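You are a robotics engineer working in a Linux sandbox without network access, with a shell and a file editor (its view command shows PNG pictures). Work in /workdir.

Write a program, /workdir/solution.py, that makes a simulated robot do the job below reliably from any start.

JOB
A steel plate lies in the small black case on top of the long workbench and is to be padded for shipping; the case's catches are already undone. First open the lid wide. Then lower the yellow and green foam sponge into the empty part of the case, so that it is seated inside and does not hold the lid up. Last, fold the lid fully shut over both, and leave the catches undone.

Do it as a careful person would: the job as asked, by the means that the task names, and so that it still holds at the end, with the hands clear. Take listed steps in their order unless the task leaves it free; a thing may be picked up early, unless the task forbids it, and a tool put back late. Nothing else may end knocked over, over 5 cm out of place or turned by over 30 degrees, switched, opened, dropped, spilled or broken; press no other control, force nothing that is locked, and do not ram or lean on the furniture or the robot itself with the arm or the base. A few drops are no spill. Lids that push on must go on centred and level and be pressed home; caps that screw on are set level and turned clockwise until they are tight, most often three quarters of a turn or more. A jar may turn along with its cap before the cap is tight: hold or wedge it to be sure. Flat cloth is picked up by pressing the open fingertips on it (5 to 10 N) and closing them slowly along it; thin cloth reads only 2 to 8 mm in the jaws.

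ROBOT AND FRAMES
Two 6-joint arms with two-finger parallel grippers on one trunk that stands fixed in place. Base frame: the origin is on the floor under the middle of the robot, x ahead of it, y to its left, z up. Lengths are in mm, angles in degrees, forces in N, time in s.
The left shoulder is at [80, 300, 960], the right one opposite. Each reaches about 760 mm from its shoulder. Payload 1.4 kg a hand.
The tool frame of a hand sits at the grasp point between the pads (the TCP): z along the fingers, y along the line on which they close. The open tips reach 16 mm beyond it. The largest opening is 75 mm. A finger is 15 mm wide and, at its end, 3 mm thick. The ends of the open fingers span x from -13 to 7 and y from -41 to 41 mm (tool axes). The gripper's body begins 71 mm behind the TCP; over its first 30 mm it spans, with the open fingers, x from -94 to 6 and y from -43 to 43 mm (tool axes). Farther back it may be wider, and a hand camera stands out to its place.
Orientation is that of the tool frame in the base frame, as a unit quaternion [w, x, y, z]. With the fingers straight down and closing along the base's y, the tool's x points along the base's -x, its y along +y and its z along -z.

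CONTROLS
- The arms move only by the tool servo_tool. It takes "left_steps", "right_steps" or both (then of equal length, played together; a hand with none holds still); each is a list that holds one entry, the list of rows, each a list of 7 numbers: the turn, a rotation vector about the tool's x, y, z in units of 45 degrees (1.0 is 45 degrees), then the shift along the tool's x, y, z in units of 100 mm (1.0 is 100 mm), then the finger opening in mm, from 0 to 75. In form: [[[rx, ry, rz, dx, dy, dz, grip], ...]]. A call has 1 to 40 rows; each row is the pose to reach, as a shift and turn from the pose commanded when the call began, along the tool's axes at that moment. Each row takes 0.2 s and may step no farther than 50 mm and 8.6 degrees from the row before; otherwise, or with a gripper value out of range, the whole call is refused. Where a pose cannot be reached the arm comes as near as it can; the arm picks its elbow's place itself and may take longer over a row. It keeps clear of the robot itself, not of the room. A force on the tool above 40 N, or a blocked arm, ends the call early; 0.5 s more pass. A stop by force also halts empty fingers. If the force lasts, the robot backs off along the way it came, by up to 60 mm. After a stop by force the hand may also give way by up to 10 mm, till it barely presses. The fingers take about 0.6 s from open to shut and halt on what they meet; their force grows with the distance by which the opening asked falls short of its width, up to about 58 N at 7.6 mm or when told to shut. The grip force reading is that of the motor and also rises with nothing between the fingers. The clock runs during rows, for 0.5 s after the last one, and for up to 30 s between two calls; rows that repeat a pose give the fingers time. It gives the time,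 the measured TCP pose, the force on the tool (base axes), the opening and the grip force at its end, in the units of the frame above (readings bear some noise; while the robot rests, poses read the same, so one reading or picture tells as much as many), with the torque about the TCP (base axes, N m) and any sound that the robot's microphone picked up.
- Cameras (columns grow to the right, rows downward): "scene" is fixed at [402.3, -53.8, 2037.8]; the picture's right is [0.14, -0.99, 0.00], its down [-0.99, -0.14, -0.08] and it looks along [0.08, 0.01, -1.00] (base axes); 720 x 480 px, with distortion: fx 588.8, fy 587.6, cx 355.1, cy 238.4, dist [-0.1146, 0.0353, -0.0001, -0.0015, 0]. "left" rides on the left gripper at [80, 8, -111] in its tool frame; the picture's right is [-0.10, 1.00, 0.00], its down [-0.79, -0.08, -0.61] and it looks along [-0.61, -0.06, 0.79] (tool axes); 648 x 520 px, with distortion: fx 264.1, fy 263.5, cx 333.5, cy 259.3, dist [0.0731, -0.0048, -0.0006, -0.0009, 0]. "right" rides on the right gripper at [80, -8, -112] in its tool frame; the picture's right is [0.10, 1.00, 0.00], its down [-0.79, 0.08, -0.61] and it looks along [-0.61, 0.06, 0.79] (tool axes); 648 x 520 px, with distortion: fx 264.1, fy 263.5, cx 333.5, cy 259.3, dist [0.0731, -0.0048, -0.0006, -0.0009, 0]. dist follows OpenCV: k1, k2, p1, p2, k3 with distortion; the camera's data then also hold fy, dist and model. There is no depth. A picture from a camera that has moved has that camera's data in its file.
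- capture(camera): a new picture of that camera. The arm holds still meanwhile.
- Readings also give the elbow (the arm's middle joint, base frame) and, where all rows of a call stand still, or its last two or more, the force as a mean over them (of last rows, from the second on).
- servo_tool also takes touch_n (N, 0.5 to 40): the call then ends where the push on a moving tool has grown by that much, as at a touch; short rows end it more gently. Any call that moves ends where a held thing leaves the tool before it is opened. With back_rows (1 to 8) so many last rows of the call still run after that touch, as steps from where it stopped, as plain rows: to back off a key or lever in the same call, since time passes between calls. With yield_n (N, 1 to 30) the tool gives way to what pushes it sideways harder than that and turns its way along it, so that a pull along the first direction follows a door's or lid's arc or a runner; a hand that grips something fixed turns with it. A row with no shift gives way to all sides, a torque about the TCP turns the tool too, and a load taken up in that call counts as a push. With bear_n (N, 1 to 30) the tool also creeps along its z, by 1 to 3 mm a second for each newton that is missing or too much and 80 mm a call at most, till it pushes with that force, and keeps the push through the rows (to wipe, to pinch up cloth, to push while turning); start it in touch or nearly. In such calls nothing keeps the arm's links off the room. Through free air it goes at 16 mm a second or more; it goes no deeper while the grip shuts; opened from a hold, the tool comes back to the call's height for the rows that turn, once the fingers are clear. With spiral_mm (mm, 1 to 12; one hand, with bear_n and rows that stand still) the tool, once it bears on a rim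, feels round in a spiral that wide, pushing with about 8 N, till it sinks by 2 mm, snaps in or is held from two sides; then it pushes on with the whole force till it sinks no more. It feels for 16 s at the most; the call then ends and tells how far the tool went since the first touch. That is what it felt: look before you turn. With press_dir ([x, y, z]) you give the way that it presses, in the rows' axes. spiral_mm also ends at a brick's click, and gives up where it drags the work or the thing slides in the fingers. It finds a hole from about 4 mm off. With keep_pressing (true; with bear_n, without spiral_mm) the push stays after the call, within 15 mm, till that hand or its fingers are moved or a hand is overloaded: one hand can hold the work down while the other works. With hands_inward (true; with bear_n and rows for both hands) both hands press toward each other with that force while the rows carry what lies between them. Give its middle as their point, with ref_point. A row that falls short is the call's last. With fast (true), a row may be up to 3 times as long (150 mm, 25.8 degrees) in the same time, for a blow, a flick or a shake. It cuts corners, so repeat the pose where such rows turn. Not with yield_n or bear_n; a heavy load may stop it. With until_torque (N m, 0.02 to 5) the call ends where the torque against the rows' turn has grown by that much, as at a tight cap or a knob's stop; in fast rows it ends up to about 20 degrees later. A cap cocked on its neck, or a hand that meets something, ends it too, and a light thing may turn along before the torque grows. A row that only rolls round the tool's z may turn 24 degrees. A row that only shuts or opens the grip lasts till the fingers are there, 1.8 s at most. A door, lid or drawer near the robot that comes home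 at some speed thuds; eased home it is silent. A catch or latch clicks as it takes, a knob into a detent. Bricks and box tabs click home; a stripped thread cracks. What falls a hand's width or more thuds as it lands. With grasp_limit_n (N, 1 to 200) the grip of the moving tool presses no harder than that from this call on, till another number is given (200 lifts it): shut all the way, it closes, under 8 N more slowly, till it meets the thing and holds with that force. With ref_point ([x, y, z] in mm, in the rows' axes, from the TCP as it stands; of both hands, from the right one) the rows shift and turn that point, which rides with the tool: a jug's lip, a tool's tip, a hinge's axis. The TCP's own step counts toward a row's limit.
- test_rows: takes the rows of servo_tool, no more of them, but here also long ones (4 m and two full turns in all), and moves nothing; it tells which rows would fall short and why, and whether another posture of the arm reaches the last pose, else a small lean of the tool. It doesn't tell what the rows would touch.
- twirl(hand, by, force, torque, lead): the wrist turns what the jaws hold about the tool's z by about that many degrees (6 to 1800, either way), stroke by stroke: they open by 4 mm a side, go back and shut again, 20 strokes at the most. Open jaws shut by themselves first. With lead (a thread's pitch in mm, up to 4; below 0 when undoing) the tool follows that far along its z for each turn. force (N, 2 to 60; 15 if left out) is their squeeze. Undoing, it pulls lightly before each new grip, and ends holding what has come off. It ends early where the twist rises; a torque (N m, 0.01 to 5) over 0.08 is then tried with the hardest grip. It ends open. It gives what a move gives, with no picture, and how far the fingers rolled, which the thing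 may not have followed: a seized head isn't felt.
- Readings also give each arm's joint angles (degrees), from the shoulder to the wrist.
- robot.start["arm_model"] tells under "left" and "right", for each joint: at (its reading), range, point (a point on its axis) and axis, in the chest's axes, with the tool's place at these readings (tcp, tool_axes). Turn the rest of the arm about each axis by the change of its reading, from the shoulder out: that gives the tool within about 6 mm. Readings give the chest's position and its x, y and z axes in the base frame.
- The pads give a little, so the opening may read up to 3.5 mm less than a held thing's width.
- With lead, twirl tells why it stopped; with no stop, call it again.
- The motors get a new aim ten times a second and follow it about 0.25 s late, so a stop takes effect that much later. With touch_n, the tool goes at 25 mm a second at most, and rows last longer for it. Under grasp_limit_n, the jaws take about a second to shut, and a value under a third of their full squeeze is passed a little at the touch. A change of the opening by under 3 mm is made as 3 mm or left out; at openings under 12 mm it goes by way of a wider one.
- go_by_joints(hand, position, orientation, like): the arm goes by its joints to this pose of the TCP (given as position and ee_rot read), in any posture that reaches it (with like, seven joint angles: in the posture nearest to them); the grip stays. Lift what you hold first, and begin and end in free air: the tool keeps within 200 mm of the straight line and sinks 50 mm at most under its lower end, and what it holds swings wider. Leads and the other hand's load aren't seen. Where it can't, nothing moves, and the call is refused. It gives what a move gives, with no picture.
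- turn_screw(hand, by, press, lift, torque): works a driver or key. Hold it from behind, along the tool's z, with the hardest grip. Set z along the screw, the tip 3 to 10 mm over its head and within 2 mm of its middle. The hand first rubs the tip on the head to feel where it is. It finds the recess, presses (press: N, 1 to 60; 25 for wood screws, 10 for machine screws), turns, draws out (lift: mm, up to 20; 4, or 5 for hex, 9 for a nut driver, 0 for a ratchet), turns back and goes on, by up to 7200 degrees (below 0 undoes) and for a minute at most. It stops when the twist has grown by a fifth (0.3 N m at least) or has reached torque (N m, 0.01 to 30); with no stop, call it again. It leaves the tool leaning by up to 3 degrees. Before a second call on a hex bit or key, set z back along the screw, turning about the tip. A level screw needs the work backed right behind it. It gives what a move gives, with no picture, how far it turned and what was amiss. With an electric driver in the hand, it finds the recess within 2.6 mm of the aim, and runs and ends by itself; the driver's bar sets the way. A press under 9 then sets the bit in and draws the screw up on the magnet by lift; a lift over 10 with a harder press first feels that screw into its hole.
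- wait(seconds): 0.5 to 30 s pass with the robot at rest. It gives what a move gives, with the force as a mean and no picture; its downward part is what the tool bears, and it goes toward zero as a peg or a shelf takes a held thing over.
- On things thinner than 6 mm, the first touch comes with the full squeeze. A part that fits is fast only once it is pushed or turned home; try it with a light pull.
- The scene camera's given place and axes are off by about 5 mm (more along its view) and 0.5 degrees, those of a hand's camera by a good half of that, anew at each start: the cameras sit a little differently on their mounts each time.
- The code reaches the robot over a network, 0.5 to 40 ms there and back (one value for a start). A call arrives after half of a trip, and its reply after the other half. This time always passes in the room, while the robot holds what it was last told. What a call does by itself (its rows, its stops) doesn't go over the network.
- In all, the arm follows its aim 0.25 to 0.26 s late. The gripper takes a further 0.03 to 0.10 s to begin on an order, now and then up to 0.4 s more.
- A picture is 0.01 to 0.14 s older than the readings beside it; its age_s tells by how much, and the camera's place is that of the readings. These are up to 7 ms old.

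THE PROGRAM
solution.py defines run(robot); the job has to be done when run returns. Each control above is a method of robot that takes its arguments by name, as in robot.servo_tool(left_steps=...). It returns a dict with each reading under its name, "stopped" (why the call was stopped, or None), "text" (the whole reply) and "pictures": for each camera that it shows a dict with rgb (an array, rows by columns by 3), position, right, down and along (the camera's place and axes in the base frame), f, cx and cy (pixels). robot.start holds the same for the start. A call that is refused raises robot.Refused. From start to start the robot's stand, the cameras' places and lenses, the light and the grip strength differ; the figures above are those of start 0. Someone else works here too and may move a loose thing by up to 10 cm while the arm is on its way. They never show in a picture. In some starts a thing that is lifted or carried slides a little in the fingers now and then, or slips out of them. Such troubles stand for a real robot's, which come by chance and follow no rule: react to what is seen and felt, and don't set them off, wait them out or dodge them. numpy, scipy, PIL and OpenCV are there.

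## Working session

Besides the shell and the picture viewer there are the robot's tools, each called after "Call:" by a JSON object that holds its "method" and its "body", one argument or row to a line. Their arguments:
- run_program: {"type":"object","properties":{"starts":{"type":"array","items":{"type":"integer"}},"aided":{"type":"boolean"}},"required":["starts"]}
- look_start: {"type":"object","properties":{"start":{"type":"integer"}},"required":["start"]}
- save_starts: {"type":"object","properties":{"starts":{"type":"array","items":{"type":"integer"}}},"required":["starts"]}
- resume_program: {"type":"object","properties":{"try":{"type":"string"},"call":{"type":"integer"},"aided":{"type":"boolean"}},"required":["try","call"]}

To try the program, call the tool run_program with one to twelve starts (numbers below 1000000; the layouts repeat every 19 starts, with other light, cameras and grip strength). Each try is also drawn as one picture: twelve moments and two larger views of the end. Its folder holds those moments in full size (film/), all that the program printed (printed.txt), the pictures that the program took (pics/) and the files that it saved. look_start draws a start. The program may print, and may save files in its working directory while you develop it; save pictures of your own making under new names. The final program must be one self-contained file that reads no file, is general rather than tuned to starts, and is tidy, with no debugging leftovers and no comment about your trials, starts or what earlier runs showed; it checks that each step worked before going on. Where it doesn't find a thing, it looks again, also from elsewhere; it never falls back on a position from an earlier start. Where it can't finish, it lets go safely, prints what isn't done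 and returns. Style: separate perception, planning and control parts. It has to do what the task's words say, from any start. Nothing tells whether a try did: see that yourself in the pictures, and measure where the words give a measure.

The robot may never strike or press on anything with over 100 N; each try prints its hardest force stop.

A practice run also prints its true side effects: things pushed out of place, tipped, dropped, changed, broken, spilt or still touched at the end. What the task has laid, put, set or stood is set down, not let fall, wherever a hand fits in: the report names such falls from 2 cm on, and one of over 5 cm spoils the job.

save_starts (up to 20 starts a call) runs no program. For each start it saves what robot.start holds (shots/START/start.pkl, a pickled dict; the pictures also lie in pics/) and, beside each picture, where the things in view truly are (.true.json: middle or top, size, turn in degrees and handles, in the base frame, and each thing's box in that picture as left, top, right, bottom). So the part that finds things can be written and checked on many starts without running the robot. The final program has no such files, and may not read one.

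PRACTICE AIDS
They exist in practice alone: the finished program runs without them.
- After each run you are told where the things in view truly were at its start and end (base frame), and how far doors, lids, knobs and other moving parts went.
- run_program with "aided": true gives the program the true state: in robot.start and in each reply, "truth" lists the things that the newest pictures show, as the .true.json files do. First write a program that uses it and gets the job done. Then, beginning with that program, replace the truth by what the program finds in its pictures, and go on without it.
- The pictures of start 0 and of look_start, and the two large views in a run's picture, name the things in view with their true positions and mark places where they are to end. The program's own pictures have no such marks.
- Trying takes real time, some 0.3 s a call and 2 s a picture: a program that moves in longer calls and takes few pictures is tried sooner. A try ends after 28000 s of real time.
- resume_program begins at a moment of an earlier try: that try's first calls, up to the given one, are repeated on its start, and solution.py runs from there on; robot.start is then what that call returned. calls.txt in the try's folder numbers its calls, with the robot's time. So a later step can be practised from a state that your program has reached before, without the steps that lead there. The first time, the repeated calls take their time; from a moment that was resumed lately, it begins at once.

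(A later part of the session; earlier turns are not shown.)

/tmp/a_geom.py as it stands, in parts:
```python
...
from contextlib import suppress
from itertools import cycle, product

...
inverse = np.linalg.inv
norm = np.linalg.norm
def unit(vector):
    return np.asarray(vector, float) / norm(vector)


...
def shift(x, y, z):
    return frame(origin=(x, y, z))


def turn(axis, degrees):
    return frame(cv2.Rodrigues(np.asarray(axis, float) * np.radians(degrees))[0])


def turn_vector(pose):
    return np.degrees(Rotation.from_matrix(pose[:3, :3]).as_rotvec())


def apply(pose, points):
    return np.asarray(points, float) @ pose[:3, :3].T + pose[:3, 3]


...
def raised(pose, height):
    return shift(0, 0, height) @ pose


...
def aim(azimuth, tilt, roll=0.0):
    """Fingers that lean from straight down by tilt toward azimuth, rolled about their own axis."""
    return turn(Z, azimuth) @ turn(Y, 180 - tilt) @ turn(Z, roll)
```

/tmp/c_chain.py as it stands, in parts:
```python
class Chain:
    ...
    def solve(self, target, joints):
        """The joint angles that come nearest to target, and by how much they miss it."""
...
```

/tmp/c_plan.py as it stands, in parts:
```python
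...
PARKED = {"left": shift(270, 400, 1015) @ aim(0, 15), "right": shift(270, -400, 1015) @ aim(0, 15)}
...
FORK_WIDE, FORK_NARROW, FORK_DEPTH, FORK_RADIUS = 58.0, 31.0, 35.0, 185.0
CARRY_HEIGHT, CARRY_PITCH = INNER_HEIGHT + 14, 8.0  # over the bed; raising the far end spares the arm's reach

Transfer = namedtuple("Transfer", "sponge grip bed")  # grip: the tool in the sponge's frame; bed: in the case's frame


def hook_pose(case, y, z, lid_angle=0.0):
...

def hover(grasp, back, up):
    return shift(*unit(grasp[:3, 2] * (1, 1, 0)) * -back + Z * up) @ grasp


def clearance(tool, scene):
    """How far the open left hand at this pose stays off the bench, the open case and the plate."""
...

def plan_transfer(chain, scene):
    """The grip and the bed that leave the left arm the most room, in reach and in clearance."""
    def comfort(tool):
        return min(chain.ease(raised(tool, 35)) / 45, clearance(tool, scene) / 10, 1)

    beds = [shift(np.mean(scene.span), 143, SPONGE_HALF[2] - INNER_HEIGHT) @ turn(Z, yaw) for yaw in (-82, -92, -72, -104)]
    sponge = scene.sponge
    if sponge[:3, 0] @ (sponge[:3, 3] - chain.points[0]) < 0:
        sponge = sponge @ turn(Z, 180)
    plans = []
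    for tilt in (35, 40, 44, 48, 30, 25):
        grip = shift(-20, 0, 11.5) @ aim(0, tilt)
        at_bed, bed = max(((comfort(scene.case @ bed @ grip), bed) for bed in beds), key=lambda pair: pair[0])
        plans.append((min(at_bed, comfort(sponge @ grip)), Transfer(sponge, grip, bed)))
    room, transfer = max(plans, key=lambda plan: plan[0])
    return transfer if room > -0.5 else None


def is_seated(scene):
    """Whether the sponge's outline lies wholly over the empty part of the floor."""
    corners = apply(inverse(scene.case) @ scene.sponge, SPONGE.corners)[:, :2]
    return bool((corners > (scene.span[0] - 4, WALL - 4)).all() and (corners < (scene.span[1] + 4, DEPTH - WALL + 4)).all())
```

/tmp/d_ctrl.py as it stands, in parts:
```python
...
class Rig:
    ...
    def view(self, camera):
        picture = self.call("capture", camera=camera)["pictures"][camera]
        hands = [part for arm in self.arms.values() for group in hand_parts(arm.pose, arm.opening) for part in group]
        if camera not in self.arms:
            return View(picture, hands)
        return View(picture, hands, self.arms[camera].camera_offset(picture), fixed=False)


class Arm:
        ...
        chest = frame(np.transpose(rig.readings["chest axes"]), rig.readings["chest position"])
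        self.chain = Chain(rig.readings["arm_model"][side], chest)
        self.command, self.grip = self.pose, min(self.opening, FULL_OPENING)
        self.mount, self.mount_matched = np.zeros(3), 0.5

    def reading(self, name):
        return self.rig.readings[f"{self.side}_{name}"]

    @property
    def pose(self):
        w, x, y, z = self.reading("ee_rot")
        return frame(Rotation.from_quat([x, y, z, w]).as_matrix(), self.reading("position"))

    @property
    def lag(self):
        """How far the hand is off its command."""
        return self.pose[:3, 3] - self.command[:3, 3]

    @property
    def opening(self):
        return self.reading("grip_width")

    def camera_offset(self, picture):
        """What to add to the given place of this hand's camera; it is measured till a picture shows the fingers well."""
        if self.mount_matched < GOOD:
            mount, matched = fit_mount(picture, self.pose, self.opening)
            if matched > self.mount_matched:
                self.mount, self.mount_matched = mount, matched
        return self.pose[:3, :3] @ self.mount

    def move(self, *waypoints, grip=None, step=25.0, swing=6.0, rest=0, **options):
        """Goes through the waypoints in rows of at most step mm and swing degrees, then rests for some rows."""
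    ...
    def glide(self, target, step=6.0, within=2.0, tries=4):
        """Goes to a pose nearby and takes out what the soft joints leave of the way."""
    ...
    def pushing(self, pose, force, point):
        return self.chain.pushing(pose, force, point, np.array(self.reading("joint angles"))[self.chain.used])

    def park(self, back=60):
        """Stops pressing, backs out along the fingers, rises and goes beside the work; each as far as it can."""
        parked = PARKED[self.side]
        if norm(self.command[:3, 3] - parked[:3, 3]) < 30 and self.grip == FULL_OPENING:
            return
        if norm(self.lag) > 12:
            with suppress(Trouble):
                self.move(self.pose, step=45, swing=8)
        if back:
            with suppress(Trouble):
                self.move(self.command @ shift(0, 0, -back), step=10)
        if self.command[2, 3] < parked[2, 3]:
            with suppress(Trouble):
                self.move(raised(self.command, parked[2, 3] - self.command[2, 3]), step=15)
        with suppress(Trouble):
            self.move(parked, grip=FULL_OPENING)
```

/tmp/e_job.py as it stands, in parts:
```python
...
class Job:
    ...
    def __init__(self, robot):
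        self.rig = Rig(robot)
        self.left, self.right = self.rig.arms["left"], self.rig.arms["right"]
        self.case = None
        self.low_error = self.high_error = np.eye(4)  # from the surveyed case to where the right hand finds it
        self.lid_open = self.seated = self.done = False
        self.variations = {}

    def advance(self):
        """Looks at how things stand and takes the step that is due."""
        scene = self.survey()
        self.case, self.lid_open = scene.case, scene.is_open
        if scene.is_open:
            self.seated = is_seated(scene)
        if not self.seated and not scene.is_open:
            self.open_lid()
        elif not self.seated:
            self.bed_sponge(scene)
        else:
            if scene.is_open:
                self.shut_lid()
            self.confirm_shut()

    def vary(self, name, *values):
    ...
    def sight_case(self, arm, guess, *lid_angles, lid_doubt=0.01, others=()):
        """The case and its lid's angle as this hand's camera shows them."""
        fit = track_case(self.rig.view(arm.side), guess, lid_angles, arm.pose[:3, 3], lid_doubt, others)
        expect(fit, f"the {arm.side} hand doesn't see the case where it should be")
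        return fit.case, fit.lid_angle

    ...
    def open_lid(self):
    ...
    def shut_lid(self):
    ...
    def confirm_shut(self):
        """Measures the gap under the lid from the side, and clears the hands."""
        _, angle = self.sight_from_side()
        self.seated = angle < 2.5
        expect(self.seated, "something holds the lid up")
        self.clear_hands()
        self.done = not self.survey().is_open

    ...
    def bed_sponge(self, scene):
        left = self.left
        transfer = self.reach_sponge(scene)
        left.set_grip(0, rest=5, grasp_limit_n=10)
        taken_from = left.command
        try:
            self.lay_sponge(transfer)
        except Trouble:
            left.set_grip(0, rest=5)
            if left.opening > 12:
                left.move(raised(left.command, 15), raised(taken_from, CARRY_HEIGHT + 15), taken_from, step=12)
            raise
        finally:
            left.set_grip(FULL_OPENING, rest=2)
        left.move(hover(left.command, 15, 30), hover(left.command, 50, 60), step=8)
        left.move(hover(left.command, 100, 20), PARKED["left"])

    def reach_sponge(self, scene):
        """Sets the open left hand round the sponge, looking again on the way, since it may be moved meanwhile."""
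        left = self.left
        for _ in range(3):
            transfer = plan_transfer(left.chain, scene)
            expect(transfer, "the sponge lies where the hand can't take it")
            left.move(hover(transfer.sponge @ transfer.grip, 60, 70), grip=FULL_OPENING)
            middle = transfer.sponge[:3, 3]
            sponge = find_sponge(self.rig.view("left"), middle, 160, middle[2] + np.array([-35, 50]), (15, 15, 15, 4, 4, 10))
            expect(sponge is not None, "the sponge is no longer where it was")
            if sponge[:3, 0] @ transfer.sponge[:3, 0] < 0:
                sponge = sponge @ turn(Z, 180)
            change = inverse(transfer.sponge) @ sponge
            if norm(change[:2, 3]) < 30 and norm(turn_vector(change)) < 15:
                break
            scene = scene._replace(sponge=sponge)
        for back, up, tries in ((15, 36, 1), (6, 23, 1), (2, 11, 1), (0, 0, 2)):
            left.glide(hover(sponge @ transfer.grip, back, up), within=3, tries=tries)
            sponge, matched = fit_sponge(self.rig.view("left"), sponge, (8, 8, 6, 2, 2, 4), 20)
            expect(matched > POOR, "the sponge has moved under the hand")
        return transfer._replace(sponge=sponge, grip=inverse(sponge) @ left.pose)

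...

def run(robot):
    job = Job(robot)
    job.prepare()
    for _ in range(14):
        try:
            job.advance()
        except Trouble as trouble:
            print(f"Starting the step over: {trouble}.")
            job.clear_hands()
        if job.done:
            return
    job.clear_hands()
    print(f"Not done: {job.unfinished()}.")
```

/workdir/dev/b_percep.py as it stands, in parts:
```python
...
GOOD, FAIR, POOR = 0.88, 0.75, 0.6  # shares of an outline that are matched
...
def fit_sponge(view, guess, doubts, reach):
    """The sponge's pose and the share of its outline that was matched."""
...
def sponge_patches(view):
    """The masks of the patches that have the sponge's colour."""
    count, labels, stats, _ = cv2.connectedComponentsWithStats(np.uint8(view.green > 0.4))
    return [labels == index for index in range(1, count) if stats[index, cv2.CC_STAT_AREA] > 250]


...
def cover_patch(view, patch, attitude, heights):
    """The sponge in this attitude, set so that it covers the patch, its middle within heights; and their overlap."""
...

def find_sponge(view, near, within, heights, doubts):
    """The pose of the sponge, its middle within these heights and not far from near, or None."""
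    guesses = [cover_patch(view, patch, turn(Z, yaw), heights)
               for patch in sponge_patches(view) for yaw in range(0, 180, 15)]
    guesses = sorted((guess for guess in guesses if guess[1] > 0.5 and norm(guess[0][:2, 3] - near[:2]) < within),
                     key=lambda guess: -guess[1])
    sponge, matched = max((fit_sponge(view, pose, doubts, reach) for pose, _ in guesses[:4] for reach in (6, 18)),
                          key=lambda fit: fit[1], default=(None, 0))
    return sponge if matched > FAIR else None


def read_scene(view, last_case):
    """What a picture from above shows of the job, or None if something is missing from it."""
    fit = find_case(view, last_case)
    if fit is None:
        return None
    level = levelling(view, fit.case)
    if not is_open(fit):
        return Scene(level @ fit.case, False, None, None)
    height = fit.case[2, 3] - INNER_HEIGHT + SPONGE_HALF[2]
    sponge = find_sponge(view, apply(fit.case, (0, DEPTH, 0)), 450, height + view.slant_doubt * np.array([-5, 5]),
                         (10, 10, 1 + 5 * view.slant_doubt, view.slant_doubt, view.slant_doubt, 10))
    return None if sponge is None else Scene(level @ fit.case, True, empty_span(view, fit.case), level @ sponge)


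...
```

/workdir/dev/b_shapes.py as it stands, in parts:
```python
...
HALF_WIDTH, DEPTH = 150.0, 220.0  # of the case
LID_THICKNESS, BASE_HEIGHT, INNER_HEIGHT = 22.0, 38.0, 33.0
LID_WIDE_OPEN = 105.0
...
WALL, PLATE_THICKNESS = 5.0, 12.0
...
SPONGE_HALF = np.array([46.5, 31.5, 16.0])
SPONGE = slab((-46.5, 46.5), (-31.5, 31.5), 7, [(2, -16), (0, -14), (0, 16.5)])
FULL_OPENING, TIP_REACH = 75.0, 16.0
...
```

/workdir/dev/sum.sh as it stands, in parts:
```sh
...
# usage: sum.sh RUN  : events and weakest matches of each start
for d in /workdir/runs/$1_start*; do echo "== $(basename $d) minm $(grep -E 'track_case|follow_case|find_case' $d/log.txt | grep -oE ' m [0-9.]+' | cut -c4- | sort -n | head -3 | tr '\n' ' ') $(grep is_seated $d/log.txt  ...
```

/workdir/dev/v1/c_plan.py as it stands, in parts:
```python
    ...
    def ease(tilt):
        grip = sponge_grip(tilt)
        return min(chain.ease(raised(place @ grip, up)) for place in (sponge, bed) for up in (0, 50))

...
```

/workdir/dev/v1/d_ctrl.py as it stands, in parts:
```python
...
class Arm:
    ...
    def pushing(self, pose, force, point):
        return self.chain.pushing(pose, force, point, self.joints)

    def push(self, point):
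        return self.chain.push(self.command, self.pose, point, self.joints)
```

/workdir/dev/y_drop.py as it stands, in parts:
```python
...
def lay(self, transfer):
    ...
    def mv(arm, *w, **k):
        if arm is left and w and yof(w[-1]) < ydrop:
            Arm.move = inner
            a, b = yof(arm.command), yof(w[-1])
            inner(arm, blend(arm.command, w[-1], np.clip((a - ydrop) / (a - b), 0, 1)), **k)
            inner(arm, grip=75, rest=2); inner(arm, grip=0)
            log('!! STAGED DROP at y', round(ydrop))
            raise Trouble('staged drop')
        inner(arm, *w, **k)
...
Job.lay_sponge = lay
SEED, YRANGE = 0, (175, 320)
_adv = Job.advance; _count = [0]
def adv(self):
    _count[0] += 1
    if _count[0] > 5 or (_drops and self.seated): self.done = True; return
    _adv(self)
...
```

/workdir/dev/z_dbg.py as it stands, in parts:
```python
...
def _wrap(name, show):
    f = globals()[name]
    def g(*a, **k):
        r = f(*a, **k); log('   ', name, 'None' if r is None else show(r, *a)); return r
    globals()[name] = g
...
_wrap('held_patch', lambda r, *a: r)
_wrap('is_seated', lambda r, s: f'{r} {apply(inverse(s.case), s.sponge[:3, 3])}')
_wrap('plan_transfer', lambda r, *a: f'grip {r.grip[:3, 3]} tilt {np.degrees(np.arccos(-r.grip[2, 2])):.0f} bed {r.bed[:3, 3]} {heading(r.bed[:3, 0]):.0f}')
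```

```bash
cd /workdir; python3 - <<'E'
p='dev/b_percep.py'; s=open(p).read()
a=s.index("def find_sponge"); b=s.index("def read_scene")
s=s[:a]+'''def find_sponge(view, near, within, heights, doubts, pitches=(0,)):
    """The pose of the sponge, its middle within these heights and not far from near, or None."""
    guesses = [cover_patch(view, patch, turn(Z, yaw) @ turn(Y, pitch), heights)
               for patch, yaw, pitch in product(sponge_patches(view), range(0, 180, 15), pitches)]
    guesses = sorted((guess for guess in guesses if guess[1] > 0.5 and norm(guess[0][:2, 3] - near[:2]) < within),
                     key=lambda guess: -guess[1])
    sponge, matched = max((fit_sponge(view, pose, doubts, reach) for pose, _ in guesses[:6] for reach in (6, 18)),
                          key=lambda fit: fit[1], default=(None, 0))
    return sponge if matched > FAIR else None


'''+s[b:]
open(p,'w').write(s)

p='dev/c_plan.py'; s=open(p).read()
s=s.replace('''def hover(grasp, back, up):
    return shift(*unit(grasp[:3, 2] * (1, 1, 0)) * -back + Z * up) @ grasp
''','''def hover(grasp, back, up):
    """The pose drawn back and up from a grasp, within the plane between the fingers."""
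    ahead = unit(np.cross(grasp[:3, 1], Z))
    return shift(*up * np.cross(ahead, grasp[:3, 1]) - back * ahead) @ grasp
''')
a=s.index("def plan_transfer")
s=s[:a]+'''def plan_transfer(chain, scene):
    """The grip and the bed that leave the left arm the most room, in reach and in clearance; None if it has none."""
    def comfort(tool):
        return min(chain.ease(raised(tool, 35)) / 45, clearance(tool, scene) / 10, 1)

    sponge = scene.sponge
    if sponge[:3, 0] @ (sponge[:3, 3] - chain.points[0]) < 0:
        sponge = sponge @ turn(Z, 180)
    on_bench = raised(sponge, max(0, scene.case[2, 3] - BASE_HEIGHT - apply(sponge, SPONGE.corners)[:, 2].min()))
    pitch = np.degrees(np.arcsin(sponge[2, 0]))
    lean = pitch / 2 if abs(pitch) > 10 else 0  # a sponge that is found propped up keeps some of its slope till let go
    middle = shift(np.mean(scene.span), 143, SPONGE_HALF[2] - INNER_HEIGHT + SPONGE_HALF[0] * np.radians(abs(lean)))
    beds = [middle @ turn(Z, yaw) @ turn(Y, -lean) for yaw in (-82, -92, -72, -104)]
    plans = []
    for tilt in (35, 40, 44, 48, 30, 25):
        grip = shift(-20, 0, 11.5) @ aim(0, tilt - lean)
        at_bed, bed = max(((comfort(scene.case @ bed @ grip), bed) for bed in beds), key=lambda pair: pair[0])
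        plans.append((min(at_bed, comfort(on_bench @ grip)), Transfer(sponge, grip, bed)))
    room, transfer = max(plans, key=lambda plan: plan[0])
    return transfer if room > -0.5 else None


def is_in_case(scene):
    x, y, _ = apply(inverse(scene.case), scene.sponge[:3, 3])
    return abs(x) < HALF_WIDTH and 0 < y < DEPTH - WALL


def worst_overhang(scene):
    """The border of the empty part that the sponge reaches farthest over, or comes nearest to."""
    corners = apply(inverse(scene.case) @ scene.sponge, SPONGE.corners)
    borders = (Y, DEPTH - WALL), (X, scene.span[1]), (-X, -scene.span[0])
    return max((Overhang((corners @ outward).max() - border, outward, border) for outward, border in borders),
               key=lambda overhang: overhang.length)


def plan_nudge(scene):
    """The left hand's way, in the case's frame, that pushes the sponge off a wall or off the plate."""
    length, outward, border = worst_overhang(scene)
    x, y, _ = apply(inverse(scene.case), scene.sponge[:3, 3])
    line = np.array([np.clip(x, -55, 55), y, 0])  # between the catches
    low = 10 if border > HALF_WIDTH - 2 * WALL else -10  # over a wall, or over the plate
    return [shift(*line + outward * (border + beyond - line @ outward) + z * Z) @ aim(-85, 40) @ shift(0, 0, -TIP_REACH)
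            for beyond, z in ((length + 28, 45), (length + 28, low), (-10, low), (-25, -8), (-38, -10))]
'''
s=s.replace('''bed: in the case's frame
''','''bed: in the case's frame
Overhang = namedtuple("Overhang", "length outward border")  # border: how far along outward it lies in the case's frame
''')
open(p,'w').write(s)

p='dev/d_ctrl.py'; s=open(p).read()
s=s.replace('''    def camera_offset(''','''    @property
    def joints(self):
        return np.array(self.reading("joint angles"))[self.chain.used]

    def camera_offset(''')
s=s.replace('''self.chain.pushing(pose, force, point, np.array(self.reading("joint angles"))[self.chain.used])''','''self.chain.pushing(pose, force, point, self.joints)

    def unstretched(self, poses):
        """The first of these poses, up to where the elbow would come too near to straight."""
        least = min(32, self.joints[2] - 2)
        return takewhile(lambda pose: self.chain.solve(pose, self.joints)[0][2] > least, poses)''')
a=s.index("        if back:\n"); b=s.index("        with suppress(Trouble):\n            self.move(parked")
s=s[:a]+'''        with suppress(Trouble):
            self.move(*self.unstretched(self.command @ shift(0, 0, -way) for way in range(10, back + 1, 10)))
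        with suppress(Trouble):
            rises = np.arange(15, parked[2, 3] - self.command[2, 3] + 15, 15)
            self.move(*self.unstretched(raised(self.command, rise) for rise in rises))
'''+s[b:]
open(p,'w').write(s)
p='dev/a_geom.py'; s=open(p).read()
s=s.replace("import cycle, product","import cycle, product, takewhile")
open(p,'w').write(s)

p='dev/e_job.py'; s=open(p).read()
s=s.replace('''            self.seated = is_seated(scene)
        if not self.seated and not scene.is_open:
            self.open_lid()
        elif not self.seated:
            self.bed_sponge(scene)
        else:
            if scene.is_open:
                self.shut_lid()
            self.confirm_shut()
''','''            self.seated = is_in_case(scene) and worst_overhang(scene).length < (-4 if self.nudges < 2 else 4)
        if self.seated:
            if scene.is_open:
                self.shut_lid()
            self.confirm_shut()
        elif not scene.is_open:
            self.open_lid()
        elif is_in_case(scene):
            self.nudge_sponge(scene)
        else:
            self.bed_sponge(scene)
''')
s=s.replace('''        self.variations = {}
''','''        self.nudges, self.variations = 0, {}
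''')
s=s.replace('''            middle = transfer.sponge[:3, 3]
            sponge = find_sponge(self.rig.view("left"), middle, 160, middle[2] + np.array([-35, 50]), (15, 15, 15, 4, 4, 10))
''','''            sponge = find_sponge(self.rig.view("left"), transfer.sponge[:3, 3], 160,
                                 scene.case[2, 3] + np.array([-55, 45]), (15, 15, 15, 10, 10, 10), (0, -25, 25))
''')
s=s.replace("norm(turn_vector(change)) < 15","norm(turn_vector(change)) < 12")
s=s.replace('''

def run(robot):''','''
    def nudge_sponge(self, scene):
        """Pushes a sponge that has caught on a wall or on the plate into the empty part."""
        left = self.left
        above, beside, *stroke = plan_nudge(scene)
        case = self.case
        for viewpoint in (shift(0, 300, 70) @ aim(-90, 45), above):
            left.move(case @ viewpoint, grip=NUDGE_OPENING)
            case, _ = self.sight_case(left, case, LID_WIDE_OPEN, others=[(SPONGE, case @ inverse(self.case) @ scene.sponge)])
        self.nudges += 1
        left.glide(case @ above, within=3)
        left.glide(case @ beside, within=3)
        for pose in stroke:
            left.glide(case @ pose, step=4, tries=1)
        left.move(hover(left.command, 15, 35), hover(left.command, 50, 60), step=8)


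def run(robot):''')
open(p,'w').write(s)
p='dev/c_plan.py'; s=open(p).read()
s=s.replace("CARRY_HEIGHT, CARRY_PITCH","NUDGE_OPENING = 16.0\nCARRY_HEIGHT, CARRY_PITCH")
open(p,'w').write(s)
p='dev/z_dbg.py'; s=open(p).read()
s=s.replace("""_wrap('is_seated', lambda r, s: f'{r} {apply(inverse(s.case), s.sponge[:3, 3])}')""","""_wrap('worst_overhang', lambda r, s: f'{r.length:.0f} {r.outward} at {apply(inverse(s.case), s.sponge[:3, 3])}')""")
open(p,'w').write(s)
E
sed -i 's/grep is_seated/grep worst_overhang/' dev/sum.sh; grep -n "open_lid\|def advance" -A3 dev/e_job.py | head -30; grep -n "shut_lid" dev/e_job.py; awk '/ r \[/{for(i=1;i<=NF;i++) if($i ~ /^el[0-9]/) print substr($i,3)}' runs/019_start*/log.txt | sort -n | head -3;  awk '/ l \[/{for(i=1;i<=NF;i++) if($i ~ /^el[0-9]/) print substr($i,3)}' runs/019_start*/log.txt | sort -n | head -3
```

```text
19:    def advance(self):
20-        """Looks at how things stand and takes the step that is due."""
21-        scene = self.survey()
22-        self.case, self.lid_open = scene.case, scene.is_open
--
30:            self.open_lid()
31-        elif is_in_case(scene):
32-            self.nudge_sponge(scene)
33-        else:
--
128:    def open_lid(self):
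129-        left, right = self.left, self.right
130-        case, _ = self.sight_from_side()
131-        hooked_case, angle = self.prise_lid()
27:                self.shut_lid()
142:    def shut_lid(self):
92
93
93
60
60
61
```

```bash
cd /workdir; python3 - <<'E'
p='dev/e_job.py'; s=open(p).read()
s=s.replace('''        left.move(hover(left.command, 15, 30), hover(left.command, 50, 60), step=8)
        left.move(hover(left.command, 100, 20), PARKED["left"])
''','''        self.leave_sponge()

    def leave_sponge(self):
        left = self.left
        left.move(hover(left.command, 15, 30), hover(left.command, 50, 60), step=8)
        left.move(hover(left.command, 100, 20), PARKED["left"], grip=FULL_OPENING)
''')
s=s.replace('''        left.move(hover(left.command, 15, 35), hover(left.command, 50, 60), step=8)
''','''        self.leave_sponge()
''')
open(p,'w').write(s)
p='dev/y_drop.py'; s=open(p).read()
s=s.replace("inner(arm, grip=75, rest=2); inner(arm, grip=0)","inner(arm, grip=75, rest=2); inner(arm, hover(arm.command, 15, 25)); inner(arm, grip=0)")
s=s.replace("SEED, YRANGE = 0, (175, 320)","SEED, YRANGE = 1, (165, 295)")
s=s.replace("_count[0] > 5","_count[0] > 6")
open(p,'w').write(s)
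E
dev/mkd.sh z_dbg.py y_drop.py
```

```text
(no output)
```

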